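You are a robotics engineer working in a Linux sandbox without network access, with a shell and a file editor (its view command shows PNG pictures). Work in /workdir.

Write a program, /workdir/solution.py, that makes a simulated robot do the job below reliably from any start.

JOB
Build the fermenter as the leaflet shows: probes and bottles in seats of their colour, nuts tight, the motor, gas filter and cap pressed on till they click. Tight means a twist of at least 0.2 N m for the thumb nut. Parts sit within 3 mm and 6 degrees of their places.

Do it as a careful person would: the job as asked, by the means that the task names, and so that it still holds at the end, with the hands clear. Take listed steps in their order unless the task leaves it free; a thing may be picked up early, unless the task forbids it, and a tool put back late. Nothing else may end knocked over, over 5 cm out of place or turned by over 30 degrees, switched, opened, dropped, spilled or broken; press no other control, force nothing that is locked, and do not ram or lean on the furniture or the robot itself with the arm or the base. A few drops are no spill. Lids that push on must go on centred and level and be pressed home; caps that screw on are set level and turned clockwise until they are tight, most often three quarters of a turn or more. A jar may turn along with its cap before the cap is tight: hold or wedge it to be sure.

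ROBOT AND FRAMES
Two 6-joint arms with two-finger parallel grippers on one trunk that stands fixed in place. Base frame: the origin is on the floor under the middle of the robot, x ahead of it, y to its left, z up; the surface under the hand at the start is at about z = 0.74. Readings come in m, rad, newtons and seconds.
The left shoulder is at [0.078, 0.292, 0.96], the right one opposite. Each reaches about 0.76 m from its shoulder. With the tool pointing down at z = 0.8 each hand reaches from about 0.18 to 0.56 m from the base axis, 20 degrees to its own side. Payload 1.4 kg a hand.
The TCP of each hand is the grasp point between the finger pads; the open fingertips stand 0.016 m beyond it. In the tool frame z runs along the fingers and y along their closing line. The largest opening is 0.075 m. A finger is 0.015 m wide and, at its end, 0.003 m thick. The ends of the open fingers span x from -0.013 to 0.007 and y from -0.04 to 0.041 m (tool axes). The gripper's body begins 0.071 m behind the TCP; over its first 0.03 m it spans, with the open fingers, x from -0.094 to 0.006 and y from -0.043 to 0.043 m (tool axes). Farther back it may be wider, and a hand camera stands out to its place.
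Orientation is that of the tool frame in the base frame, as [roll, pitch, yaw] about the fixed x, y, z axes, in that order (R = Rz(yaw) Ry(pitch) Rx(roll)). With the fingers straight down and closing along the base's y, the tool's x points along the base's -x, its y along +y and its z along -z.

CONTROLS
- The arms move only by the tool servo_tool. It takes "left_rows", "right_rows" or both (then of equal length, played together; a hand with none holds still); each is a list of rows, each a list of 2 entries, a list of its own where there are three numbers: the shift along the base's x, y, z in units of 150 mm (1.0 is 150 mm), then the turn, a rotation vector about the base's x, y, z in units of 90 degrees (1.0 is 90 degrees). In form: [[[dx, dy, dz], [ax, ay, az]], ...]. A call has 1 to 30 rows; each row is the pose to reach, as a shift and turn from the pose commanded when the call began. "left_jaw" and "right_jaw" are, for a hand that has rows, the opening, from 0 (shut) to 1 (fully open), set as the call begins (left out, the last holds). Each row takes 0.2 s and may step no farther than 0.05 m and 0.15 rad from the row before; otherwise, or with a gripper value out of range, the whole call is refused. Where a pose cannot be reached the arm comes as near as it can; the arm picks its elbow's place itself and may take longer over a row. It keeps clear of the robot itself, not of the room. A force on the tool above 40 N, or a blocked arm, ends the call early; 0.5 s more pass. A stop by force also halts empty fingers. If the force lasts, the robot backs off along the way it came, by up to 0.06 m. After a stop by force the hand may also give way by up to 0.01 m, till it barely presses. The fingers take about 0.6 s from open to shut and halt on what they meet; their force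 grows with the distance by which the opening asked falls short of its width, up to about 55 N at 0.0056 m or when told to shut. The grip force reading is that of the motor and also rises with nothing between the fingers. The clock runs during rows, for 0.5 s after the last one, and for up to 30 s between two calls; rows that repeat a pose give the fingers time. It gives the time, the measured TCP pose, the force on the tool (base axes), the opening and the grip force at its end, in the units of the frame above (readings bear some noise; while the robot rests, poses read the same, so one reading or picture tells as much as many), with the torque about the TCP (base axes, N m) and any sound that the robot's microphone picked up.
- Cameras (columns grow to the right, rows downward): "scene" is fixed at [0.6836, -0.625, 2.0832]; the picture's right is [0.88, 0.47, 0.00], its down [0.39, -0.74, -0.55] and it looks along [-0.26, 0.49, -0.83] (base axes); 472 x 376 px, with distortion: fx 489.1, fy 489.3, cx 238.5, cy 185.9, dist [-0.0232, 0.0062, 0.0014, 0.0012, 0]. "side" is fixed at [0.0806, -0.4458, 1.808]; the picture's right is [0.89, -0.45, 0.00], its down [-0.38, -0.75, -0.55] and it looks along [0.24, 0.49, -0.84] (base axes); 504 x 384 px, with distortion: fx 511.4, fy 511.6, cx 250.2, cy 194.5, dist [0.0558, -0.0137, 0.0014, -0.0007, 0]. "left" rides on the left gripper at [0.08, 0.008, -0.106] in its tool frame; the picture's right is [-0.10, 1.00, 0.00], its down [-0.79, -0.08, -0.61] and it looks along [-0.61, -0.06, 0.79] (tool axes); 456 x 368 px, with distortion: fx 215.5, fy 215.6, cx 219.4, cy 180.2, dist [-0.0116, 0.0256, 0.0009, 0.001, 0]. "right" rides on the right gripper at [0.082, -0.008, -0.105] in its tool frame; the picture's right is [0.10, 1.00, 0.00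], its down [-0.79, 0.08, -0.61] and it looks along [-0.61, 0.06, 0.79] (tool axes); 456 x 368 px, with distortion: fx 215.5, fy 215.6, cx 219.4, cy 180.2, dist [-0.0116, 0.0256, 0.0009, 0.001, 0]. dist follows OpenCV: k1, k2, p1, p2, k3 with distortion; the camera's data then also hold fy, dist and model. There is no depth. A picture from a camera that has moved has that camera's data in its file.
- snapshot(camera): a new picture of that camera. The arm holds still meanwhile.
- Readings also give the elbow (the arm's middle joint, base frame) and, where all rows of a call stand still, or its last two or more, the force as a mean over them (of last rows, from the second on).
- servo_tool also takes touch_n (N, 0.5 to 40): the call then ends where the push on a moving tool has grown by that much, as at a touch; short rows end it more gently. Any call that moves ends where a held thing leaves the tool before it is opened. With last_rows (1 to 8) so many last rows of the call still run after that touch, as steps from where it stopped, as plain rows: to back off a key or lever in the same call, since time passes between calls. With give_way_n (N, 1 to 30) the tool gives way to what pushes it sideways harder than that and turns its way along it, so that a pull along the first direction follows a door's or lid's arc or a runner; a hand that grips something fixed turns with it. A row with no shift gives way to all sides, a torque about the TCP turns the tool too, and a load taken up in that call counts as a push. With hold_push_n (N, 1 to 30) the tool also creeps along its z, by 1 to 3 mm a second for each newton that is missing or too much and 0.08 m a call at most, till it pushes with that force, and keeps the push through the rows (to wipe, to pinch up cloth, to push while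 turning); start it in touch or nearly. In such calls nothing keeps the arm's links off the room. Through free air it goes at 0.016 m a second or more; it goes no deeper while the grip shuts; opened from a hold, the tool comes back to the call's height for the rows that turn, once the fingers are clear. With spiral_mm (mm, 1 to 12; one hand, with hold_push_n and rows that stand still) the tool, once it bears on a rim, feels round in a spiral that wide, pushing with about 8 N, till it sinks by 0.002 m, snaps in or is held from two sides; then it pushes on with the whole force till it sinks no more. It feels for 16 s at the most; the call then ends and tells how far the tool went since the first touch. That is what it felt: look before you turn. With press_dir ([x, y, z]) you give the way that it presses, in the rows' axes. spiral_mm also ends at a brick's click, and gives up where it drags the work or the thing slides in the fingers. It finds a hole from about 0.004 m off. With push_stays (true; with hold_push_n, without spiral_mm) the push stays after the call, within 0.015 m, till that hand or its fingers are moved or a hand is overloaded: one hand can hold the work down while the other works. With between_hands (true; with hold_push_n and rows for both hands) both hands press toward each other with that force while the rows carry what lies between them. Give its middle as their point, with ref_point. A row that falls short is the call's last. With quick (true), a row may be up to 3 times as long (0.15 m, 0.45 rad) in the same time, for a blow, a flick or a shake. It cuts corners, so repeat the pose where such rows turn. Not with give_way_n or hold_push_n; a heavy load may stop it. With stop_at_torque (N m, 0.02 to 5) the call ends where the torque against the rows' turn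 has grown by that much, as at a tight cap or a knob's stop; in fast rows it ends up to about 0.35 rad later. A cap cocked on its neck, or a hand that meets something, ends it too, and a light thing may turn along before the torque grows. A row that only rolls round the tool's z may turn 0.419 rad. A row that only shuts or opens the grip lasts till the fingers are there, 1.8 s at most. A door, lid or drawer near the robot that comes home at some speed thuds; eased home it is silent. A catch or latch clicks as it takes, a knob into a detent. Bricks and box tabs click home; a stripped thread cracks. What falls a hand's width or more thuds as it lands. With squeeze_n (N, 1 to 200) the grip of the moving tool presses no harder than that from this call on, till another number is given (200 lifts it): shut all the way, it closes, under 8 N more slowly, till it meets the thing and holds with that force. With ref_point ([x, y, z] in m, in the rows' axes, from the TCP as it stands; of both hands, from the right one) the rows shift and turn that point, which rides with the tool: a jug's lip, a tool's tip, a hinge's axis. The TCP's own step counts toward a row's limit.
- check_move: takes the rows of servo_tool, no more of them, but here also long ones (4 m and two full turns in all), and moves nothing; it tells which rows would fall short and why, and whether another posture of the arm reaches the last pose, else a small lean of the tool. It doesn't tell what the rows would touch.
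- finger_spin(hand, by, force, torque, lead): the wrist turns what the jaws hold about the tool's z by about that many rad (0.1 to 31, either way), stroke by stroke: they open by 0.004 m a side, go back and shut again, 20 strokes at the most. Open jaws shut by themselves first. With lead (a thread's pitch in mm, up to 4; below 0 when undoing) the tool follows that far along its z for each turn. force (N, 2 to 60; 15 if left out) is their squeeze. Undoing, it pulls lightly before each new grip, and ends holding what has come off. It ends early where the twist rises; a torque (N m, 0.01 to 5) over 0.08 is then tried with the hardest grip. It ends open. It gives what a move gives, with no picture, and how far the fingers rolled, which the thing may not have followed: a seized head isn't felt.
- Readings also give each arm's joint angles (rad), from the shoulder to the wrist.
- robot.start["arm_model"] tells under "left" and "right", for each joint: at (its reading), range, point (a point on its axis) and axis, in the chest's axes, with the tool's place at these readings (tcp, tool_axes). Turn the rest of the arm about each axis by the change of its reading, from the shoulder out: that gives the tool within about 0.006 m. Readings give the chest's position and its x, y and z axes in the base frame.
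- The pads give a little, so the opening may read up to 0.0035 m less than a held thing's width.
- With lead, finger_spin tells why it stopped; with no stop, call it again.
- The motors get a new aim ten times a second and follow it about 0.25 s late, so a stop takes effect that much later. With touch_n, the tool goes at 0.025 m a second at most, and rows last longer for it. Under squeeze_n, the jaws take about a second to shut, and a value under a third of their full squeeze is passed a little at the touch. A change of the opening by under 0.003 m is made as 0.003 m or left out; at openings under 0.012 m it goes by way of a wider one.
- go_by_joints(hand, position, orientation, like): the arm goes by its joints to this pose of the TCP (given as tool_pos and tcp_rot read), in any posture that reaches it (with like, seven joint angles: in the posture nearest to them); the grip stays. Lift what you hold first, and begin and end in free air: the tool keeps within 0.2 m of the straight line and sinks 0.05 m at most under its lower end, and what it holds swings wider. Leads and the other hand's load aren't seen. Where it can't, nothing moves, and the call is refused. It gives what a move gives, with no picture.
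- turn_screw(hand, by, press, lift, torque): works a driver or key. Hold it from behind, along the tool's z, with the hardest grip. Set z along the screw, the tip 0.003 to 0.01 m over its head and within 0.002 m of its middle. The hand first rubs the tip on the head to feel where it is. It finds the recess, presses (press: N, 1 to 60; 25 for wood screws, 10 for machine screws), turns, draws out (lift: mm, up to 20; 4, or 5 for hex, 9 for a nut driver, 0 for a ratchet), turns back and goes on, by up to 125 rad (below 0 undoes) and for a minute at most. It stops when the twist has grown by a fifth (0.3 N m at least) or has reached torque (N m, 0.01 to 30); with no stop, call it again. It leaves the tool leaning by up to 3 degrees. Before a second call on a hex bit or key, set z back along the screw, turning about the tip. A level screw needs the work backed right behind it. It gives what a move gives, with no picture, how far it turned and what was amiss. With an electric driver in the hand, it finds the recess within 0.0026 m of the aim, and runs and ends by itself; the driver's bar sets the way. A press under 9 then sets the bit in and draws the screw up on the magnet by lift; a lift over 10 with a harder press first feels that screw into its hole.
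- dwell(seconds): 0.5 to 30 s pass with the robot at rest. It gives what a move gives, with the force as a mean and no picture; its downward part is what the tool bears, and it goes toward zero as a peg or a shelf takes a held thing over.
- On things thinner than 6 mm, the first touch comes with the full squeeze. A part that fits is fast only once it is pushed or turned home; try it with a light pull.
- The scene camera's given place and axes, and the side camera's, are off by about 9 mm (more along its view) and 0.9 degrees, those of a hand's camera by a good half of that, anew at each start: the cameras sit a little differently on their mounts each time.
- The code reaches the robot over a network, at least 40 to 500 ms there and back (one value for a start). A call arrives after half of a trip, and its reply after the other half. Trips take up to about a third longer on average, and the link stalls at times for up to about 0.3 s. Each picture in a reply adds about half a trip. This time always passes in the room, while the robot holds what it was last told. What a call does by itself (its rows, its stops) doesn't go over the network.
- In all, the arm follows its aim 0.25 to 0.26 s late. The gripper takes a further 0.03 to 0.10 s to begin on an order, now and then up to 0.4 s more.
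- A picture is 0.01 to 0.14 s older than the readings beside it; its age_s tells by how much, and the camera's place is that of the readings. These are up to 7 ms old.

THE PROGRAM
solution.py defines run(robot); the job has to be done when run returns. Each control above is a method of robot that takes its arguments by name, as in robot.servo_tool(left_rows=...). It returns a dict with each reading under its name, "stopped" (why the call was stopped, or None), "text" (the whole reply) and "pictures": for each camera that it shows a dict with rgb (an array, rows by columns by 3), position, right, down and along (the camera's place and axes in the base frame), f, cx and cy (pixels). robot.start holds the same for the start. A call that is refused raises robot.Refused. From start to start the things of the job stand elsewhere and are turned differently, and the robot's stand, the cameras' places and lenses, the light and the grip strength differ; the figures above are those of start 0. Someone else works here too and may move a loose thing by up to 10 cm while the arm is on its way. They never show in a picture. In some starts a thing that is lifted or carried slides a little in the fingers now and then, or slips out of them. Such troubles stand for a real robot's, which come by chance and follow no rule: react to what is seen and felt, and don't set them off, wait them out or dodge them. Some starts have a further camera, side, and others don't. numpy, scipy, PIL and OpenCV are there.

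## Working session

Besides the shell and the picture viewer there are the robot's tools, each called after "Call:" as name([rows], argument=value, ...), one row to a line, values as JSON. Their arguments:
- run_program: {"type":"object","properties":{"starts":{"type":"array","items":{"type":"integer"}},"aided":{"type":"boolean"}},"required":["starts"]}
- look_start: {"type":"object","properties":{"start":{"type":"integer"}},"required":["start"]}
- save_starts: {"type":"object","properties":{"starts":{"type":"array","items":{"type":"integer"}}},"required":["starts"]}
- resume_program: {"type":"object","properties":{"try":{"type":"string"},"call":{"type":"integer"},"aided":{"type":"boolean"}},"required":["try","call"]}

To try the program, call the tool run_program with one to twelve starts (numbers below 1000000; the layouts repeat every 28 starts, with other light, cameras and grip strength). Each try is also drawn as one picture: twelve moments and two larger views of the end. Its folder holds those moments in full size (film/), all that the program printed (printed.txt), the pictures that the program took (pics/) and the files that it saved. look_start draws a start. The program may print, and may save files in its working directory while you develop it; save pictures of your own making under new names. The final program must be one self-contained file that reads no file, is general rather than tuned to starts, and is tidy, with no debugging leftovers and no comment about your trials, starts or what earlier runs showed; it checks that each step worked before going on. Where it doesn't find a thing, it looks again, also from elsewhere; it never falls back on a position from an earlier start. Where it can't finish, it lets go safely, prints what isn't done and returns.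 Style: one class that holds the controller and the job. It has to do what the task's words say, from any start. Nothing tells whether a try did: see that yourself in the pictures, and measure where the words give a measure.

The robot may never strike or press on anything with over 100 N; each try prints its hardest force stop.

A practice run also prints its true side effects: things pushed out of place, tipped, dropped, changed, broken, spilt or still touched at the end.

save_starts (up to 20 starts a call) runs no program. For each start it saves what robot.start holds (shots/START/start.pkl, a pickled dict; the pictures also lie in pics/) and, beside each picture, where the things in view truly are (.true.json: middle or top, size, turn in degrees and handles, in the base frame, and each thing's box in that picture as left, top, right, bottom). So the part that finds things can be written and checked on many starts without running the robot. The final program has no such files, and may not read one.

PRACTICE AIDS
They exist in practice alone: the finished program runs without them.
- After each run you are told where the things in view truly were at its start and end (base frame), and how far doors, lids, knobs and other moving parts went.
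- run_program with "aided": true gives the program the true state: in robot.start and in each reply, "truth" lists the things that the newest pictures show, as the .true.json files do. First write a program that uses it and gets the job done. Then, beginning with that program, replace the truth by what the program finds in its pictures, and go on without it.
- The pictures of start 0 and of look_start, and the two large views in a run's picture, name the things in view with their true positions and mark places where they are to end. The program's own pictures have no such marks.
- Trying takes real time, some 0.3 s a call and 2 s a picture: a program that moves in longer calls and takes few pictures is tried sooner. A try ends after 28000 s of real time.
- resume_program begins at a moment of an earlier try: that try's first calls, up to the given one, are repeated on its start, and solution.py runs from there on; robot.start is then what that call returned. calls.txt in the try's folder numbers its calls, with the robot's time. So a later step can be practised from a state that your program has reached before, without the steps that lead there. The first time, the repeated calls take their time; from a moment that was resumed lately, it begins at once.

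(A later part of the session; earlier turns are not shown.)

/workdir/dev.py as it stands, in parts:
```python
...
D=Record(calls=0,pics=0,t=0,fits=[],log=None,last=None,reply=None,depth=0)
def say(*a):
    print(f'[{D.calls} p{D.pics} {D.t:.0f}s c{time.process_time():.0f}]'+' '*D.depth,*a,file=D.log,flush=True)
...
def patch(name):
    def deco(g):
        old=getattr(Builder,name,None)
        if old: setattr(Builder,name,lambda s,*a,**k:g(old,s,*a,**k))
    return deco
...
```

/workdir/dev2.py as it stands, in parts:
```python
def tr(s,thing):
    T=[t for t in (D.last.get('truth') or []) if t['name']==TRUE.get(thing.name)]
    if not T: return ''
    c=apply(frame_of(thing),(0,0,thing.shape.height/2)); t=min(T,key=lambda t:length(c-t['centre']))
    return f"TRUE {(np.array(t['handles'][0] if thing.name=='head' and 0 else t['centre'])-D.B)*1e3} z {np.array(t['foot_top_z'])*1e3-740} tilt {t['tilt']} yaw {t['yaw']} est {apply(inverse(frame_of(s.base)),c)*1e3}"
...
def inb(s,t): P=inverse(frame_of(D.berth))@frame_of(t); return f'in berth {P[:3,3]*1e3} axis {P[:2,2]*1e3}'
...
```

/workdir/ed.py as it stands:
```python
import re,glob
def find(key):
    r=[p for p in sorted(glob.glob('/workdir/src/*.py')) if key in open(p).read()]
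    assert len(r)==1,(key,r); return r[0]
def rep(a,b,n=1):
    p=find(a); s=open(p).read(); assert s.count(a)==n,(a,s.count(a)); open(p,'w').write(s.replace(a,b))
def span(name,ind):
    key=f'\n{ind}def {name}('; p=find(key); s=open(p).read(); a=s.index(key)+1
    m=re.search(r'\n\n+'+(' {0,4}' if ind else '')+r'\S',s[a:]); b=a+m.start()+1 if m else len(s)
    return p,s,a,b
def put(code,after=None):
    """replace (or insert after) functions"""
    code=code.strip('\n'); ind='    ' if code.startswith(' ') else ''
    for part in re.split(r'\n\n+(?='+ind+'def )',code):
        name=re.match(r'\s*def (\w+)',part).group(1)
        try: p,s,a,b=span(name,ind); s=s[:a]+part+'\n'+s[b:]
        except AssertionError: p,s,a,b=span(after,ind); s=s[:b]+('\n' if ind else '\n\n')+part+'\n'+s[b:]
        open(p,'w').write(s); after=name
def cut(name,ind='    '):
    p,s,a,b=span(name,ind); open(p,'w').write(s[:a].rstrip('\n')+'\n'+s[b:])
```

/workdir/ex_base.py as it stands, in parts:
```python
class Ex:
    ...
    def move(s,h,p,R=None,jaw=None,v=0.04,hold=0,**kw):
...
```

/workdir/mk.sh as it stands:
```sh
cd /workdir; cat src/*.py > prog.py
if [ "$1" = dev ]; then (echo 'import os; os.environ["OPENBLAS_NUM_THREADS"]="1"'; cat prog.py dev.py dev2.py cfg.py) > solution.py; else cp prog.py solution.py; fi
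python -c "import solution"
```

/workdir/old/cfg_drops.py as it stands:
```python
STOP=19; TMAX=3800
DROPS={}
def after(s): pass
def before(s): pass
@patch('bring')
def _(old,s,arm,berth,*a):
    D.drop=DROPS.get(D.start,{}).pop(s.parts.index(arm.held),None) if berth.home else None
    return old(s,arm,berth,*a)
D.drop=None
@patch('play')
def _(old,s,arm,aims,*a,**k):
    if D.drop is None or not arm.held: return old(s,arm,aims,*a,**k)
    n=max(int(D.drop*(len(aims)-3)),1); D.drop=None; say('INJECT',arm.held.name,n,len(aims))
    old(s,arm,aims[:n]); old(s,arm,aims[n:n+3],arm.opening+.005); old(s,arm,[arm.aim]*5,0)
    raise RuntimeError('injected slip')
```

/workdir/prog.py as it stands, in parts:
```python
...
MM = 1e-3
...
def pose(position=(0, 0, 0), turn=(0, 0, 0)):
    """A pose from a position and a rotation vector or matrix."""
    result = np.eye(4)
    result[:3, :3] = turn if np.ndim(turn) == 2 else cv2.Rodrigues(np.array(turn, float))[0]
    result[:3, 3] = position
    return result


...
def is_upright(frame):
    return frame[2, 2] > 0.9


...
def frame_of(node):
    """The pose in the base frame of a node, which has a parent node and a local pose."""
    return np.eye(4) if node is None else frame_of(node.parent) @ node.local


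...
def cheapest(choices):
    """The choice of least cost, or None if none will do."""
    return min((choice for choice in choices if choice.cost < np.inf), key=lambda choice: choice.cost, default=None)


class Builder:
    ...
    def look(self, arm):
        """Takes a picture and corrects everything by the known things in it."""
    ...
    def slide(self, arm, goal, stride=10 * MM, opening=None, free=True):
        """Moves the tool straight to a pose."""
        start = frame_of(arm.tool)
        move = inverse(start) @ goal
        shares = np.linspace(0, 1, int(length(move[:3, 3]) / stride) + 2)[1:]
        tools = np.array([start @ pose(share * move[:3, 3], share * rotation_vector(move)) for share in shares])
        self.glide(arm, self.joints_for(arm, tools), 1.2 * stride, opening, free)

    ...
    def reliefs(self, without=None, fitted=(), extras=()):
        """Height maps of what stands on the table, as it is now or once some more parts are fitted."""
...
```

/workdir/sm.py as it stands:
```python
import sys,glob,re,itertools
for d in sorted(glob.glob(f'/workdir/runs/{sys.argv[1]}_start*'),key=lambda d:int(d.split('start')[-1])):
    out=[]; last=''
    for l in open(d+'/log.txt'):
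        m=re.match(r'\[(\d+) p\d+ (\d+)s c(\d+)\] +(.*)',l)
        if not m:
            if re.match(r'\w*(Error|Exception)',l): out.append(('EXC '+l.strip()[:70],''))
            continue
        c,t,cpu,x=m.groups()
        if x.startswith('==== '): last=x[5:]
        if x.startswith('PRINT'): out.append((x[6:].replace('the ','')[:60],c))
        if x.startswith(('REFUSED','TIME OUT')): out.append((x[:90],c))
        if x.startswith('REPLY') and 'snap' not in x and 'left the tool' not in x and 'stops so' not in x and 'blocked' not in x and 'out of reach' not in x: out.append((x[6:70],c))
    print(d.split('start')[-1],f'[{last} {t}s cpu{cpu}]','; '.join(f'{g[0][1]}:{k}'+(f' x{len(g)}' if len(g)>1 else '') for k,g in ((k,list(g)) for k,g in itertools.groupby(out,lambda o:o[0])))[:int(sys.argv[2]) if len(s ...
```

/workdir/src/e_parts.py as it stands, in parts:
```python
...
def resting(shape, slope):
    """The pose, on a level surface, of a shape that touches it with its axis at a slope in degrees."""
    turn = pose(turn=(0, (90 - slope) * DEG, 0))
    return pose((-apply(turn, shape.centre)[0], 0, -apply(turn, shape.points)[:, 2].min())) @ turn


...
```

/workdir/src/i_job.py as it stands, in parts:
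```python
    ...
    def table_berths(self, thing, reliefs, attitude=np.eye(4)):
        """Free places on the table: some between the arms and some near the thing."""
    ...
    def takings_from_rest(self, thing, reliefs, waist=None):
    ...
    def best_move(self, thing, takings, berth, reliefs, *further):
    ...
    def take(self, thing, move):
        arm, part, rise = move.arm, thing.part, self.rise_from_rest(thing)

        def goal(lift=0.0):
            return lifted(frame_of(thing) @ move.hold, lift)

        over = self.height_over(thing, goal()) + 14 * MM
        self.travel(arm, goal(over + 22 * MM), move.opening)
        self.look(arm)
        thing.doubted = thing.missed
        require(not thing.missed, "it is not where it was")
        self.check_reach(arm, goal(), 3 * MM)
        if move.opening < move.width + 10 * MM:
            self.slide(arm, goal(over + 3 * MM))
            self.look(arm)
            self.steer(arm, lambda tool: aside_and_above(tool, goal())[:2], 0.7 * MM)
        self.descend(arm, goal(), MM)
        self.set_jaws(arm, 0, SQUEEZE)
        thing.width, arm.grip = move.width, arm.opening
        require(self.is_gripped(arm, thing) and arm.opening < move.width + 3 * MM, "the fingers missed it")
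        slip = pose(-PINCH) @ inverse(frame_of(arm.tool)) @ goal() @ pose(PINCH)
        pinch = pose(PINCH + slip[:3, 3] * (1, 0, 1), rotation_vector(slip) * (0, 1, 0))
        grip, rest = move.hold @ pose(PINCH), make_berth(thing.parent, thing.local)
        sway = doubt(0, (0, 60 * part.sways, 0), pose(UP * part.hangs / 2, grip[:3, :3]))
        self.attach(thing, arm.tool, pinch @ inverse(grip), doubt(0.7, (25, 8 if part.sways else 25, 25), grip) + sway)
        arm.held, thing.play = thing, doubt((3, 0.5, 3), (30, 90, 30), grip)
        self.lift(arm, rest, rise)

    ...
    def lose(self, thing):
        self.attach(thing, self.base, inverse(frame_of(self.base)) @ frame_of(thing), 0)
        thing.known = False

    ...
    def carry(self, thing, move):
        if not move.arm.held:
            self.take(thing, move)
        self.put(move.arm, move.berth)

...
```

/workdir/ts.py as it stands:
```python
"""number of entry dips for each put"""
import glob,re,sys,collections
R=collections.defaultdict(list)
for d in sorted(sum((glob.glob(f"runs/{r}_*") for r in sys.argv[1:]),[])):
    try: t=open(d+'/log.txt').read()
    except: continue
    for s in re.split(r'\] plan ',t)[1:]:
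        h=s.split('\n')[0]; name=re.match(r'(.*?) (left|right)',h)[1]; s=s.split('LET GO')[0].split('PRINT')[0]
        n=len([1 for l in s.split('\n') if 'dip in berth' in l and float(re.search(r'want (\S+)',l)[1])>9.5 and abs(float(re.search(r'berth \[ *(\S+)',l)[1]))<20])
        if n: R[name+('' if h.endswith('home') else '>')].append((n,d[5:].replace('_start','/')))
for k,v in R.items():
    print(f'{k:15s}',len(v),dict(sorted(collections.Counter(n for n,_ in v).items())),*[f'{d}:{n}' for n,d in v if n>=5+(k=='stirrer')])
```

```bash
cd /workdir; python sm.py 037 200 | cut -c1-400; grep -a "ACROSS\|INSPECTED" -B1 runs/037_start1012/log.txt | grep -a -v "^--\|steer\|cross\|INSPECTED" | sed -E 's/ +/ /g; s/ [0-9]+s c[0-9]+\]/]/; s/z \[[^]]*\] //; s/yaw [-0-9.]* //' | cut -c1-190 | head -70
```

```text
1012 [ALL DONE 1975s cpu154] 644:motor: it is not where it was; 895:The fermenter is built.
1020 [ASSEMBLE 150s cpu43] :EXC AttributeError: 'types.SimpleNamespace' object has no attribute 'berth
1021 [ASSEMBLE 140s cpu42] :EXC AttributeError: 'NoneType' object has no attribute 'arm'
1022 [STEP 1 cage 710s cpu237] 116:cage: fingers missed it x5; 206:cage: hand met something; 222:cage: fingers missed it x2; 240:GAVE UP cage
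1024 [ASSEMBLE 143s cpu54] :EXC AttributeError: 'NoneType' object has no attribute 'arm'
[46 p16] ACROSS before in berth [ 1.5 -2.2 33.7] axis [-2.2 -0.1] TRUE [ -4.7 0.7 209. ] tilt 1 est [ 1.4 -2.2 100.5]
[49 p17] look r base:0.55/376/0.7 vessel:0.27/50/1.2 nut:0.74/31/1.5 stirre:0.64/20/6.8 motor:0.76/54/0.4
[51 p17] ACROSS after in berth [ 1. -2.4 33.8] axis [-1.1 0.5] TRUE [ 0.3 -3.3 99. ] tilt 0 est [ 0.9 -2.4 100.6] dq [ 0.2 -0.3 0.4 -0.1 0. 0.2]
[80 p23] ACROSS before in berth [ 1. -0.2 103.8] axis [ 4.2 -13.9] TRUE [ 0.3 -3.3 177. ] tilt 0 est [ 0.9 0.6 167.9]
[82 p24] look r base:0.49/264/1.1 vessel:0.58/88/0.2 cage:0.43/111/0.7 stirre:0.75/19/5.2 motor:0.76/54/0.3
[84 p24] ACROSS after in berth [ 2.5 -0.3 104.3] axis [ 12.2 -19. ] TRUE [ 3.3 0.7 167. ] tilt 2 est [ 2.8 0.2 168.5] dq [ 0.6 0.5 -1.2 0.4 2. 0.6]
[133 p34] ACROSS before in berth [ 0.5 -1.4 13.3] axis [10.4 1.3] TRUE [ -1.7 -0.3 136. ] tilt 1 est [ 0. -0.4 130. ]
[135 p35] look r base:0.57/242/0.6 vessel:0.43/61/0.3 cage:0.24/84/0.7 ring:0.71/120/1.1 stirre:0.61/59/0.6 motor:0.76/43/1.4
[136 p35] ACROSS after in berth [ 1. -1.3 13.4] axis [28.2 -7.2] TRUE [ 1.3 -0.3 130. ] tilt 1 est [ 0.7 -0.4 130.1] dq [-0.3 -2.1 2.7 0.3 0.1 -0.3]
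[166 p41] ACROSS before in berth [-0.3 0.3 28.5] axis [ 7. -4.1] TRUE [ 9.3 -0.3 172. ] tilt 1 est [ -0.2 0.3 167.3]
[169 p42] look r base:0.57/103/0.6 cage:0.30/18/0.5 ring:0.70/67/0.2 head:0.75/154/0.2 stirre:0.69/41/0.5
[171 p42] ACROSS after in berth [-0.1 0.4 28.8] axis [ 7.1 -2.1] TRUE [ 13.3 -0.3 167. ] tilt 1 est [ -0. 0.4 167.6] dq [ 0.2 0.2 0.1 0.1 -0.9 -1.8]
[197 p47] ACROSS before in berth [-0.2 1.1 12.7] axis [12.1 8. ] TRUE [ 76.3 -1.3 174. ] tilt 0 est [ 77.9 1.2 163.6]
[199 p48] look l base:0.72/60/1.0 rack:0.80/63/0.5 ring:0.64/15/0.3 head:0.76/218/0.5 nut:0.51/11/0.3 stirre:0.72/11/0.1 motor:0.82/46/0.1
[200 p48] ACROSS after in berth [-0.7 0.6 12.9] axis [25. 21.4] TRUE [ 78.3 -0.3 164. ] tilt 0 est [ 77.5 0.8 163.8] dq [-0.3 -1.1 2.8 -0.7 0.9 1.4]
[262 p55] ACROSS before in berth [ 0.1 -0.3 11.7] axis [ 22.3 -10.4] TRUE [-28.7 73.6 170. ] tilt 1 est [-26.3 72.8 162.6]
[264 p56] look r base:0.82/19/0.5 head:0.83/184/0.3 nut:0.64/28/0.2 nut:0.86/9/0.5
[265 p56] ACROSS after in berth [-0. -0.1 12.4] axis [ 21.4 -11.4] TRUE [-26.7 72.6 163. ] tilt 1 est [-26.4 73. 163.3] dq [ 0.2 0.4 -0.8 0.4 0.1 0.2]
[315 p63] ACROSS before in berth [-0.1 -1.3 15.6] axis [-13.2 -0.6] TRUE [-30.8 -71.3 169. ] tilt 1 est [-26.8 -74.5 166.5]
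[318 p64] look r base:0.60/151/0.1 cage:0.18/21/1.8 ring:0.68/16/0.0 head:0.78/51/0.3 nut:0.70/9/0.2 stirre:0.64/27/0.1
[320 p64] ACROSS after in berth [-0.1 -0.9 15.8] axis [-22.9 -7.8] TRUE [-26.7 -75.3 166. ] tilt 1 est [-26.9 -74.2 166.7] dq [-0.7 -0.6 1.7 1. -1.7 -1.4]
[464 p84] ACROSS before in berth [ -1.1 -1.1 113.5] axis [ 3.7 23.7] TRUE [ -5.7 0.7 227. ] tilt 2 est [ -1.3 1.1 226.8]
[466 p85] look l base:0.64/87/0.7 rack:0.69/54/0.1 cage:0.18/6/1.7 ring:0.74/18/0.4 head:0.76/150/0.3 nut:0.47/18/0.3 nut:0.71/32/0.1 nut:0.71/17/0.2 stirre:0.59/27/1.2
[467 p85] ACROSS after in berth [ 1.1 -0.1 112.3] axis [-10.9 20.5] TRUE [ 0.3 1.6 226. ] tilt 1 est [ -0.2 1.9 225.5] dq [-0.8 0.6 0.5 0.2 -2.2 -0.8]
[480 p86] ACROSS before in berth [ 0.8 -1.1 20. ] axis [-5.9 14. ] TRUE [ 0.3 0.7 226. ] tilt 1 est [ -0.3 0.4 133.2]
[482 p87] look l base:0.72/60/0.7 rack:0.72/53/0.3 cage:0.39/3/0.4 ring:0.81/18/0.2 head:0.71/158/0.1 nut:0.47/17/0.0 nut:0.69/33/0.2 nut:0.68/20/0.1 stirre:0.49/10/0.2
[483 p87] ACROSS after in berth [ 0.3 -2.4 19.6] axis [-2.6 22.9] TRUE [ 1.3 -1.3 133. ] tilt 1 est [ -0.6 -0.3 132.8] dq [ 0.2 2.3 -3.5 5.1 0.8 -0.3]
[508 p92] ACROSS before in berth [ 0.6 0.9 98.1] axis [-2.9 13.1] TRUE [-32.8 -19.3 214. ] tilt 1 est [-29.3 -19. 213.3]
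[511 p93] look l base:0.60/77/0.6 rack:0.76/61/0.3 ring:0.69/16/0.4 head:0.73/133/0.2 nut:0.56/19/0.2 nut:0.71/30/0.2 nut:0.68/17/0.0 stirre:0.57/26/0.0 yellow:0.69/33/0.3
[512 p93] ACROSS after in berth [ 0.2 0.3 98.7] axis [ 3.8 21.8] TRUE [-27.7 -20.3 214. ] tilt 1 est [-29.2 -19. 213.9] dq [ 0.4 4.9 -8.7 6.1 0.4 0.7]
[554 p98] ACROSS before in berth [ 0.5 0.4 112.3] axis [ 9.2 -4.2] TRUE [ 13.3 30.7 228. ] tilt 0 est [ 12. 34.8 224.5]
[556 p99] look l base:0.64/124/0.3 rack:0.84/48/0.4 cage:0.18/18/0.6 ring:0.74/21/0.1 head:0.66/116/0.0 nut:0.47/17/0.0 nut:0.69/28/0.2 nut:0.55/13/0.1 stirre:0.55/25/0.6 yellow:0.63/16/0.2 
[557 p99] ACROSS after in berth [ 0.7 0.8 112.3] axis [11.8 -2.4] TRUE [ 12.3 34.7 224. ] tilt 1 est [ 12.3 35.4 224.6] dq [ 0.2 -2. 4.4 -2.4 0.1 0.2]
[587 p104] ACROSS before in berth [ 1.9 0.4 114.6] axis [3.3 5.4] TRUE [ 12.3 -35.3 222. ] tilt 1 est [ 12.7 -32.6 222.9]
[589 p105] look l base:0.81/48/0.1 rack:0.83/74/0.2 ring:0.79/9/0.0 head:0.78/126/0.2 nut:0.47/16/0.2 nut:0.67/39/0.3 nut:0.72/22/0.0 stirre:0.58/28/0.2 yellow:0.76/23/0.3 green :0.62/31/0.2
[590 p105] ACROSS after in berth [ 1.8 0.9 113.8] axis [2.8 2.5] TRUE [ 13.3 -33.3 222. ] tilt 1 est [ 12.6 -32.2 222.1] dq [-0.1 -4.6 9.8 -5.2 0. 1.6]
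[619 p110] ACROSS before in berth [ -0.4 -0.1 109.2] axis [ 8.9 16.1] TRUE [-32.8 18.6 224. ] tilt 2 est [-29.4 23. 224.3]
[622 p111] look l base:0.66/137/0.3 rack:0.69/55/0.2 cage:0.19/20/0.6 ring:0.88/20/0.1 head:0.72/100/0.2 nut:0.56/8/2.7 nut:0.66/28/0.1 nut:0.57/17/0.1 stirre:0.42/26/0.1 yellow:0.58/23/0.1 
[624 p111] ACROSS after in berth [ -0.2 -0.8 109.3] axis [ 7.4 21. ] TRUE [-28.7 21.7 224. ] tilt 2 est [-29.4 22.6 224.4] dq [ 0.3 -1.9 3.7 -1.8 0.2 0.3]
[654 p118] look l base:0.70/67/0.6 rack:0.76/17/0.4 head:0.48/4/0.7 nut:0.78/14/0.9 motor:0.78/67/1.0
[658 p119] look r base:0.49/208/1.4 cage:0.18/20/4.8 ring:0.85/15/0.3 head:0.63/83/0.1 nut:0.60/13/0.3 stirre:0.57/52/0.8 green :0.57/35/0.2 black :0.51/38/0.9 blue p:0.83/6/0.3 motor:0.77/5
[674 p122] ACROSS before in berth [-0.1 0.7 14.5] axis [ 22.3 -22. ] 
[677 p123] look r base:0.77/22/0.2 ring:0.54/11/0.3 head:0.84/100/0.4 nut:0.76/20/0.0 nut:0.83/8/0.0 nut:0.75/20/0.2 stirre:0.56/18/0.3 yellow:0.67/21/0.1 black :0.70/19/0.3 blue p:0.66/24/0
[678 p123] ACROSS after in berth [-0. -0.4 14.5] axis [14.4 11.7] dq [-0.2 -1. 2.8 -1.8 -0.1 -0.2]
[708 p129] ACROSS before in berth [ 0.4 -1. 28.9] axis [19.4 6.4] TRUE [ 37.3 -4.3 209. ] tilt 2 est [ 36.9 0. 200.3]
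[710 p130] look l base:0.75/76/0.5 rack:0.79/49/0.2 cage:0.10/8/0.7 ring:0.87/13/0.2 head:0.71/119/0.1 nut:0.55/18/0.1 nut:0.65/41/0.1 nut:0.62/17/0.1 stirre:0.24/10/0.1 yellow:0.66/20/0.1 g
[711 p130] ACROSS after in berth [ 0.2 -2.5 29.4] axis [26.7 31.6] TRUE [ 36.3 -0.3 201. ] tilt 3 est [ 37. -0.2 200.8] dq [ 0.2 -0.9 0.4 -1.6 -1.4 -0.6]
[738 p135] ACROSS before in berth [-0.6 0.7 15.6] axis [15.6 15. ] 
[740 p136] look l base:0.74/50/0.5 rack:0.82/92/0.2 head:0.56/52/0.2 nut:0.70/20/0.0 nut:0.70/18/0.1 stirre:0.27/9/0.2 yellow:0.57/18/0.1 green :0.60/26/0.1 blue p:0.60/32/0.1 motor:0.80/54/
[741 p136] ACROSS after in berth [-1.2 0.8 16.1] axis [19.5 14. ] dq [ 0.3 -1.9 5.4 -4.3 -2.3 -0.8]
[768 p141] ACROSS before in berth [ 0.3 0.1 16.3] axis [ 21.8 -20.9] 
[771 p142] look r base:0.37/7/0.3 rack:0.37/19/0.3 head:0.78/88/0.6 nut:0.54/10/0.1 nut:0.74/26/0.1 nut:0.66/37/0.1 stirre:0.59/18/0.0 yellow:0.78/26/0.3 green :0.50/13/0.1 black :0.72/21/0.
[773 p142] ACROSS after in berth [ 0.3 0.5 15.4] axis [ 24.4 -25.1] dq [-0.6 3.8 -1.7 1.9 -0.9 -0.9]
[821 p151] ACROSS before in berth [ 2.8 -1.3 26.6] axis [ 3.2 -3.1] TRUE [ 54.3 110.6 84. ] tilt 1 est [ 58.2 108.6 78.9]
[824 p152] look r base:0.51/297/0.9 cage:0.12/42/0.8 ring:0.92/24/0.7 head:0.65/51/0.2 nut:0.79/19/0.1 nut:0.71/9/0.8 stirre:0.19/25/0.2 yellow:0.24/11/0.6 green :0.33/13/0.0 black :0.36/24/
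[826 p152] ACROSS after in berth [ 1.5 -0.3 28.4] axis [ 16.4 -15.6] TRUE [ 57.3 107.6 81. ] tilt 1 est [ 57.4 109.1 80.6] dq [ 0.1 -1.4 0.8 -1.2 0.9 -0.9]
[851 p157] ACROSS before in berth [ 2.2 2.6 25.8] axis [-5.3 7.1] TRUE [ 51.3 -109.3 84. ] tilt 1 est [ 57.3 -107.1 78.1]
[853 p158] look l base:0.56/175/0.5 rack:0.85/125/0.3 cage:0.18/21/2.4 ring:0.78/28/0.1 head:0.63/105/0.1 nut:0.51/47/0.9 nut:0.34/12/0.4 stirre:0.15/25/0.2 yellow:0.34/37/2.1 green :0.00/10
[854 p158] ACROSS after in berth [ 2.2 0.3 27.5] axis [-12.9 28.5] TRUE [ 57.3 -109.3 79. ] tilt 1 est [ 57. -108.6 79.8] dq [-0.2 -0.5 0.8 0. -2.3 -1.1]
[877 p163] ACROSS before in berth [ 2.5 2.3 27.1] axis [ 1.9 -4.9] TRUE [ -64.7 -114.3 78. ] tilt 0 est [ -63.2 -110.7 73.4]
[879 p164] look l base:0.58/169/0.4 rack:0.78/29/0.0 cage:0.05/19/4.3 ring:0.89/27/0.8 head:0.62/107/0.5 nut:0.70/12/3.3 nut:0.69/7/0.4 stirre:0.34/18/0.5 yellow:0.48/41/0.9 green :0.57/36/0
[880 p164] ACROSS after in berth [ 4.1 -0.9 28.3] axis [-16.4 30.7] TRUE [ -62.7 -111.3 75. ] tilt 1 est [ -62.2 -112.7 74.6] dq [-0.2 -0.2 0.3 -0. -0. -0.2]
```

```bash
cd /workdir; python ts.py 037 | tr '\n' ';' | sed -E 's/ +/ /g'; echo; grep -a -n "LAID\|LET GO\|FOUND\|jaws (0\|plan \|PRINT\|locate cage" runs/037_start1022/log.txt | sed -E 's/ +/ /g; s/ [0-9]+s c[0-9]+\]/]/' | cut -c1-210 | head -28
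```

```text
vessel 2 {1: 2};cage 1 {1: 1};ring 1 {1: 1};head 1 {1: 1};nut 3 {1: 2, 2: 1};stirrer 1 {1: 1};yellow probe 1 {1: 1};green tube 1 {1: 1};black tube 1 {1: 1};blue probe 1 {1: 1};motor 1 {1: 1};condenser 1 {1: 1};cap 1 {1: 1};filter 1 {2: 1};acid bottle 1 {1: 1};alkali bottle 1 {1: 1};vial 1 {1: 1};
41:[32 p13] locate cage True 0.66(0.66)@593,371,t0 err [-1.6 -6. -0. ]
77:[52 p22] plan cage left cost 6.1 [588.4 416.6 826.5] tilt 60 hd 0 0.0235 [463. 602.7 789.6]
82:[58 p23] jaws (0,) op 7.9 F [0.8 1.2 0.3] M [0.04, 0.02, -0.01] 40.8
90:[68 p25] jaws (0.0119,) op 11.9 F [-1.4 0.2 -0.6] M [-0.02, 0.03, 0.0] 0.0
93:[70 p26] LET GO cage False in berth [ 0. -2.5 1.8] axis [ 0. -0.] TRUE [ 57.3 550.7 50. ] z [-13. 113.] tilt 89 yaw -129.0 est [ 96.5 537.3 49.6]
94:[70 p26] LAID
96:[70 p26] plan vessel left cost 0.3 [416.4 256.5 841.6] tilt 10 hd -15 0.024 home
102:[78 p27] jaws (0,) op 5.9 F [ 0.5 -0.8 -0.1] M [-0.16, 0.04, -0.01] 53.1
122:[97 p31] jaws (0.0132,) op 13.2 F [ 0. -0.2 -0.6] M [-0.01, 0.01, -0.01] 0.1
125:[99 p32] LET GO vessel True in berth [ 0.9 -0.1 2.5] axis [-2.6 3.3] TRUE [ 1.3 -0.3 67. ] z [ 15. 120.] tilt 0 yaw 94.0 est [ 0.7 0.1 69.3]
132:[104 p34] locate cage True 0.55(0.48)@352,673,t91 0.54(0.47)@352,672,t91 0.52(0.47)@421,617,t89 err [-209.3 268.6 5.9]
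139:[108 p36] locate cage True 0.49(0.43)@352,674,t91 0.49(0.42)@421,618,t89 0.49(0.42)@420,618,t89 err [-209.4 269.1 5.8]
140:[108 p36] FOUND cage axis [ 77.6 -63. -1.7] TRUE [ 57.3 550.7 50. ] z [-13. 113.] tilt 89 yaw -129.0 est [ 55. 552.5 49.8]
141:[108 p36] plan cage left cost 8.4 [389.5 582.7 793.7] tilt 36 hd -39 0.0235 home
147:[116 p37] jaws (0,) op 0.0 F [-0.7 -0.8 0.7] M [0.03, 0.0, -0.03] 42.4
148:[116 p37] PRINT cage: the fingers missed it
149:[117 p37] jaws (0.005,) op 5.9 F [-0.6 0.1 -0.6] M [0.0, -0.01, -0.02] 0.1
152:[119 p38] plan cage left cost 12.8 [404.2 600. 775.8] tilt 38 hd -19 0.0145 home
160:[131 p40] jaws (0,) op 0.0 F [0.4 0.2 0.3] M [-0.01, -0.02, 0.0] 0.0
161:[131 p40] PRINT cage: the fingers missed it
162:[132 p40] jaws (0.005,) op 5.9 F [ 2.3 0.4 -0.2] M [-0.01, 0.03, 0.01] 0.1
170:[139 p43] locate cage True 0.62(0.54)@409,669,t89 0.61(0.53)@323,644,t91 0.59(0.53)@408,668,t89 err [-228.2 279.8 5.7]
177:[143 p45] locate cage True 0.55(0.48)@409,668,t89 0.55(0.48)@323,643,t92 0.55(0.48)@323,643,t91 err [-228.6 278.6 5.7]
178:[143 p45] FOUND cage axis [-96.2 -27.2 2.6] TRUE [ 36.3 561.6 50. ] z [ -9. 110.] tilt 89 yaw -79.0 est [ 35.8 561.9 49.7]
179:[143 p45] plan cage left cost 8.2 [333.5 599.2 802.7] tilt 64 hd 16 0.0235 home
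185:[150 p46] jaws (0,) op 0.0 F [-0.7 1.4 -0.3] M [0.01, 0.0, 0.02] 31.8
186:[150 p46] PRINT cage: the fingers missed it
187:[151 p46] jaws (0.005,) op 5.9 F [-0.4 0.3 0.3] M [0.0, -0.02, 0.01] 0.1
```

```bash
cd /workdir; cat > p5.py <<'EOF'
from ed import *
rep('''        if move.opening < move.width + 10 * MM:
            self.slide(arm, goal(over + 3 * MM))
''','''        if part.wall and not is_upright(frame_of(thing)):  # The fingers can only get in from its open end.
            for lift in (over, 0):
                self.slide(arm, pose(frame_of(thing)[:3, 2] * 22 * MM) @ goal(lift))
            self.look(arm)
        elif move.opening < move.width + 10 * MM:
            self.slide(arm, goal(over + 3 * MM))
''')
EOF
python p5.py; cp old/cfg_drops.py cfg.py; cat >> cfg.py <<'EOF'
LAY={1020:[1],1021:[0],1022:[1],1024:[0]}
def before(s):
    if D.start in LAY:
        for i in LAY[D.start]:
            globals()['STOP']=i+1
            t=s.parts[i]; t.part.tilts,keep=(-60,60),t.part.tilts; t.part.rolls,rolls=False,t.part.rolls
            R=s.reliefs(t); tk=s.takings_from_rest(t,R); t.part.tilts=keep
            m=cheapest(s.best_move(t,tk,b,R) for b in s.table_berths(t,R,resting(t.shape,30))); s.carry(t,m); say('LAID'); t.part.rolls=rolls; s.lose(t)
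EOF
./mk.sh dev
```

```text
(no output)
```

Call:
run_program(starts=[1020,1021,1022,1024], aided=true)

```text
start 1020: the program ran to its end; ended at 429 s after 153 calls; force stops 0; side effects: none; picture: runs/038_start1020/film.png
truly, at the start (base frame, m): culture vessel middle [0.486, 0.484, 0.792], turned -109.0 degrees; baffle cage middle [0.473, 0.671, 0.784], turned 97.0 degrees; sealing ring middle [0.291, 0.438, 0.748], turned -96.0 degrees; fermenter head middle [0.292, 0.608, 0.755], turned 176.0 degrees; stirrer middle [0.541, 0.245, 0.812], turned 30.0 degrees; blue acidity probe middle [0.481, -0.138, 0.83], turned -90.0 degrees; yellow temperature probe middle [0.481, -0.048, 0.83], turned -90.0 degrees; black sampling tube middle [0.481, -0.228, 0.823], turned -90.0 degrees; green gas tube middle [0.481, -0.093, 0.827], turned -90.0 degrees; red condenser middle [0.481, -0.183, 0.886], turned -90.0 degrees; acid bottle middle [0.229, -0.159, 0.778], turned -5.0 degrees; alkali bottle middle [0.246, 0.057, 0.778], turned 1.0 degrees; inoculum vial middle [0.46, -0.302, 0.772], turned -96.0 degrees; thumb nut middle [0.313, 0.019, 0.749], turned -28.0 degrees; thumb nut middle [0.286, -0.133, 0.749], turned -77.0 degrees; thumb nut middle [0.294, -0.258, 0.749], turned -12.0 degrees
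truly, at the end (base frame, m): culture vessel middle [0.381, 0.201, 0.807], turned -125.0 degrees; baffle cage middle [0.381, 0.201, 0.804], turned 180.0 degrees; sealing ring middle [0.291, 0.438, 0.748], turned -96.0 degrees; fermenter head middle [0.292, 0.608, 0.755], turned 176.0 degrees; stirrer middle [0.541, 0.245, 0.812], turned 30.0 degrees; blue acidity probe middle [0.481, -0.138, 0.83], turned -90.0 degrees; yellow temperature probe middle [0.481, -0.048, 0.83], turned -90.0 degrees; black sampling tube middle [0.481, -0.228, 0.823], turned -90.0 degrees; green gas tube middle [0.481, -0.093, 0.827], turned -90.0 degrees; red condenser middle [0.481, -0.183, 0.886], turned -90.0 degrees; acid bottle middle [0.229, -0.159, 0.778], turned -5.0 degrees; alkali bottle middle [0.246, 0.057, 0.778], turned 1.0 degrees; inoculum vial middle [0.46, -0.302, 0.772], turned -96.0 degrees; thumb nut middle [0.313, 0.019, 0.749], turned -28.0 degrees; thumb nut middle [0.286, -0.133, 0.749], turned -77.0 degrees; thumb nut middle [0.294, -0.258, 0.749], turned -12.0 degrees

start 1021: the program ran to its end; ended at 292 s after 99 calls; force stops 0; side effects: none; picture: runs/038_start1021/film.png
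truly, at the start (base frame, m): culture vessel middle [0.448, 0.367, 0.792], turned -174.0 degrees; baffle cage middle [0.624, 0.523, 0.784], turned -142.0 degrees; sealing ring middle [0.274, 0.34, 0.748], turned -107.0 degrees; fermenter head middle [0.308, 0.604, 0.755], turned 2.0 degrees; stirrer middle [0.642, -0.273, 0.812], turned -129.0 degrees; blue acidity probe middle [0.481, -0.238, 0.83], turned -90.0 degrees; yellow temperature probe middle [0.481, -0.148, 0.83], turned -90.0 degrees; black sampling tube middle [0.481, -0.328, 0.823], turned -90.0 degrees; green gas tube middle [0.481, -0.193, 0.827], turned -90.0 degrees; red condenser middle [0.481, -0.283, 0.886], turned -90.0 degrees; acid bottle middle [0.33, -0.352, 0.778], turned 10.0 degrees; alkali bottle middle [0.219, 0.002, 0.778], turned 69.0 degrees; inoculum vial middle [0.622, -0.191, 0.772], turned -132.0 degrees; thumb nut middle [0.26, -0.186, 0.749], turned 120.0 degrees; thumb nut middle [0.338, -0.225, 0.749], turned -43.0 degrees; thumb nut middle [0.398, -0.233, 0.749], turned -14.0 degrees
truly, at the end (base frame, m): culture vessel middle [0.382, 0.099, 0.807], turned 92.0 degrees; baffle cage middle [0.624, 0.523, 0.784], turned -142.0 degrees; sealing ring middle [0.274, 0.34, 0.748], turned -107.0 degrees; fermenter head middle [0.308, 0.604, 0.755], turned 2.0 degrees; stirrer middle [0.642, -0.273, 0.812], turned -129.0 degrees; blue acidity probe middle [0.481, -0.238, 0.83], turned -90.0 degrees; yellow temperature probe middle [0.481, -0.148, 0.83], turned -90.0 degrees; black sampling tube middle [0.481, -0.328, 0.823], turned -90.0 degrees; green gas tube middle [0.481, -0.193, 0.827], turned -90.0 degrees; red condenser middle [0.481, -0.283, 0.886], turned -90.0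 degrees; acid bottle middle [0.33, -0.352, 0.778], turned 10.0 degrees; alkali bottle middle [0.219, 0.002, 0.778], turned 69.0 degrees; inoculum vial middle [0.622, -0.191, 0.772], turned -132.0 degrees; thumb nut middle [0.26, -0.186, 0.749], turned 120.0 degrees; thumb nut middle [0.338, -0.225, 0.749], turned -43.0 degrees; thumb nut middle [0.398, -0.233, 0.749], turned -14.0 degrees

start 1022: the program ran to its end; ended at 425 s after 167 calls; force stops 0; side effects: none; picture: runs/038_start1022/film.png
truly, at the start (base frame, m): culture vessel middle [0.434, 0.316, 0.792], turned 170.0 degrees; baffle cage middle [0.595, 0.377, 0.784], turned 92.0 degrees; sealing ring middle [0.246, 0.335, 0.748], turned -87.0 degrees; fermenter head middle [0.284, 0.502, 0.755], turned -176.0 degrees; stirrer middle [0.507, 0.043, 0.812], turned 110.0 degrees; blue acidity probe middle [0.431, -0.238, 0.83], turned -90.0 degrees; yellow temperature probe middle [0.431, -0.148, 0.83], turned -90.0 degrees; black sampling tube middle [0.431, -0.328, 0.823], turned -90.0 degrees; green gas tube middle [0.431, -0.193, 0.827], turned -90.0 degrees; red condenser middle [0.431, -0.283, 0.886], turned -90.0 degrees; acid bottle middle [0.213, -0.285, 0.778], turned -174.0 degrees; alkali bottle middle [0.289, -0.404, 0.778], turned -35.0 degrees; inoculum vial middle [0.282, -0.168, 0.772], turned -86.0 degrees; thumb nut middle [0.232, -0.096, 0.749], turned 0.0 degrees; thumb nut middle [0.324, -0.103, 0.749], turned 69.0 degrees; thumb nut middle [0.203, -0.038, 0.749], turned 169.0 degrees
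truly, at the end (base frame, m): culture vessel middle [0.331, 0.1, 0.807], turned 108.0 degrees; baffle cage middle [0.331, 0.1, 0.804], turned -33.0 degrees; sealing ring middle [0.246, 0.335, 0.748], turned -87.0 degrees; fermenter head middle [0.284, 0.502, 0.755], turned -176.0 degrees; stirrer middle [0.507, 0.043, 0.812], turned 110.0 degrees; blue acidity probe middle [0.431, -0.238, 0.83], turned -90.0 degrees; yellow temperature probe middle [0.431, -0.148, 0.83], turned -90.0 degrees; black sampling tube middle [0.431, -0.328, 0.823], turned -90.0 degrees; green gas tube middle [0.431, -0.193, 0.827], turned -90.0 degrees; red condenser middle [0.431, -0.283, 0.886], turned -90.0 degrees; acid bottle middle [0.213, -0.285, 0.778], turned -174.0 degrees; alkali bottle middle [0.289, -0.404, 0.778], turned -35.0 degrees; inoculum vial middle [0.282, -0.168, 0.772], turned -86.0 degrees; thumb nut middle [0.232, -0.096, 0.749], turned 0.0 degrees; thumb nut middle [0.324, -0.103, 0.749], turned 69.0 degrees; thumb nut middle [0.203, -0.038, 0.749], turned 169.0 degrees

start 1024: the program ran to its end; ended at 147 s after 44 calls; force stops 0; side effects: none; picture: runs/038_start1024/film.png
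truly, at the start (base frame, m): culture vessel middle [0.523, 0.4, 0.792], turned 6.0 degrees; baffle cage middle [0.538, 0.59, 0.784], turned 121.0 degrees; sealing ring middle [0.336, 0.369, 0.748], turned -86.0 degrees; fermenter head middle [0.327, 0.538, 0.755], turned 177.0 degrees; stirrer middle [0.578, 0.09, 0.812], turned 120.0 degrees; blue acidity probe middle [0.531, -0.188, 0.83], turned -90.0 degrees; yellow temperature probe middle [0.531, -0.098, 0.83], turned -90.0 degrees; black sampling tube middle [0.531, -0.278, 0.823], turned -90.0 degrees; green gas tube middle [0.531, -0.143, 0.827], turned -90.0 degrees; red condenser middle [0.531, -0.233, 0.886], turned -90.0 degrees; acid bottle middle [0.579, -0.373, 0.778], turned -110.0 degrees; alkali bottle middle [0.277, -0.143, 0.778], turned 73.0 degrees; inoculum vial middle [0.371, -0.201, 0.772], turned -70.0 degrees; thumb nut middle [0.643, -0.089, 0.749], turned 14.0 degrees; thumb nut middle [0.287, 0.046, 0.749], turned 74.0 degrees; thumb nut middle [0.419, -0.344, 0.749], turned 127.0 degrees
truly, at the end (base frame, m): culture vessel middle [0.523, 0.4, 0.792], turned 6.0 degrees; baffle cage middle [0.538, 0.59, 0.784], turned 121.0 degrees; sealing ring middle [0.336, 0.369, 0.748], turned -86.0 degrees; fermenter head middle [0.327, 0.538, 0.755], turned 177.0 degrees; stirrer middle [0.578, 0.09, 0.812], turned 120.0 degrees; blue acidity probe middle [0.531, -0.188, 0.83], turned -90.0 degrees; yellow temperature probe middle [0.531, -0.098, 0.83], turned -90.0 degrees; black sampling tube middle [0.531, -0.278, 0.823], turned -90.0 degrees; green gas tube middle [0.531, -0.143, 0.827], turned -90.0 degrees; red condenser middle [0.531, -0.233, 0.886], turned -90.0 degrees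; acid bottle middle [0.579, -0.373, 0.778], turned -110.0 degrees; alkali bottle middle [0.277, -0.143, 0.778], turned 73.0 degrees; inoculum vial middle [0.371, -0.201, 0.772], turned -70.0 degrees; thumb nut middle [0.643, -0.089, 0.749], turned 14.0 degrees; thumb nut middle [0.287, 0.046, 0.749], turned 74.0 degrees; thumb nut middle [0.419, -0.344, 0.749], turned 127.0 degrees
```

```bash
cd /workdir; python sm.py 038 200 | cut -c1-400
```

```text
1020 [STEP 2 ring 429s cpu137] 
1021 [STEP 1 cage 292s cpu84] 
1022 [STEP 2 ring 425s cpu110] 
1024 [ASSEMBLE 147s cpu58] :EXC AttributeError: 'NoneType' object has no attribute 'arm'
```

```bash
cd /workdir; for s in 1020 1021 1022; do grep -a "LAID\|FOUND\|plan \|PRINT" runs/038_start$s/log.txt | sed -E 's/ +/ /g; s/ [0-9]+s c[0-9]+\]/]/' | cut -c1-170; done; awk 'length>120{print FILENAME": "FNR}' src/*.py
```

```text
[35 p15] plan cage left cost 0.6 [448.6 642.7 831.1] tilt 5 hd 150 0.0235 [531.4 676.2 782.2]
[53 p19] LAID
[59 p21] FOUND filter axis [ 0. 0. 100.] 
[59 p21] plan vessel left cost 0.5 [510.4 448. 841.7] tilt 10 hd 30 0.024 home
[96 p31] FOUND cage axis [-88.9 -45.7 1.2] TRUE [ 60.3 456.7 50. ] z [-22. 122.] tilt 89 yaw -63.0 est [ 62.6 459. 49.8]
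[96 p31] plan cage left cost 7.1 [422.4 609.7 790.4] tilt 54 hd 27 0.0235 home
[45 p18] plan vessel left cost 1.7 [429.9 427. 841.1] tilt 20 hd 15 0.024 [476.7 318. 741.9]
[58 p22] LAID
[70 p26] FOUND vessel axis [ 0. 0. 100.] TRUE [ 60.3 193.6 52. ] z [ 0. 105.] tilt 0 yaw 153.0 est [ 59.8 193.7 52.6]
[70 p26] plan vessel left cost 0.4 [425. 248.2 841.6] tilt 10 hd -15 0.024 home
[53 p22] plan cage left cost 0.2 [550.4 358.9 830.3] tilt 10 hd -60 0.0235 [561.8 589.7 782.2]
[71 p26] LAID
[71 p26] plan vessel left cost 0.4 [416.5 262.4 841.6] tilt 10 hd -15 0.024 home
[104 p36] FOUND cage axis [-94.9 -31.6 2.2] TRUE [160.2 385.6 50. ] z [-15. 115.] tilt 89 yaw 108.0 est [162.2 385.8 49.6]
[104 p36] plan cage left cost 5.6 [462.4 430.5 802.2] tilt 65 hd 19 0.0235 home
```

```bash
cd /workdir; cp old/cfg_drops.py cfg.py; cat >> cfg.py <<'EOF'
@patch('look_across')
def _(old,s,arm,*a):
    t=arm.held; say('PRINT across',t.name); say('ACROSS before',inb(s,t),tr(s,t)); old(s,arm,*a); say('ACROSS after',inb(s,t),tr(s,t))
EOF
cp cfg.py old/cfg_std.py; head -3 cfg.py; ./mk.sh dev; cp -r src old/src_run039
```

```text
STOP=19; TMAX=3800
DROPS={}
def after(s): pass
```

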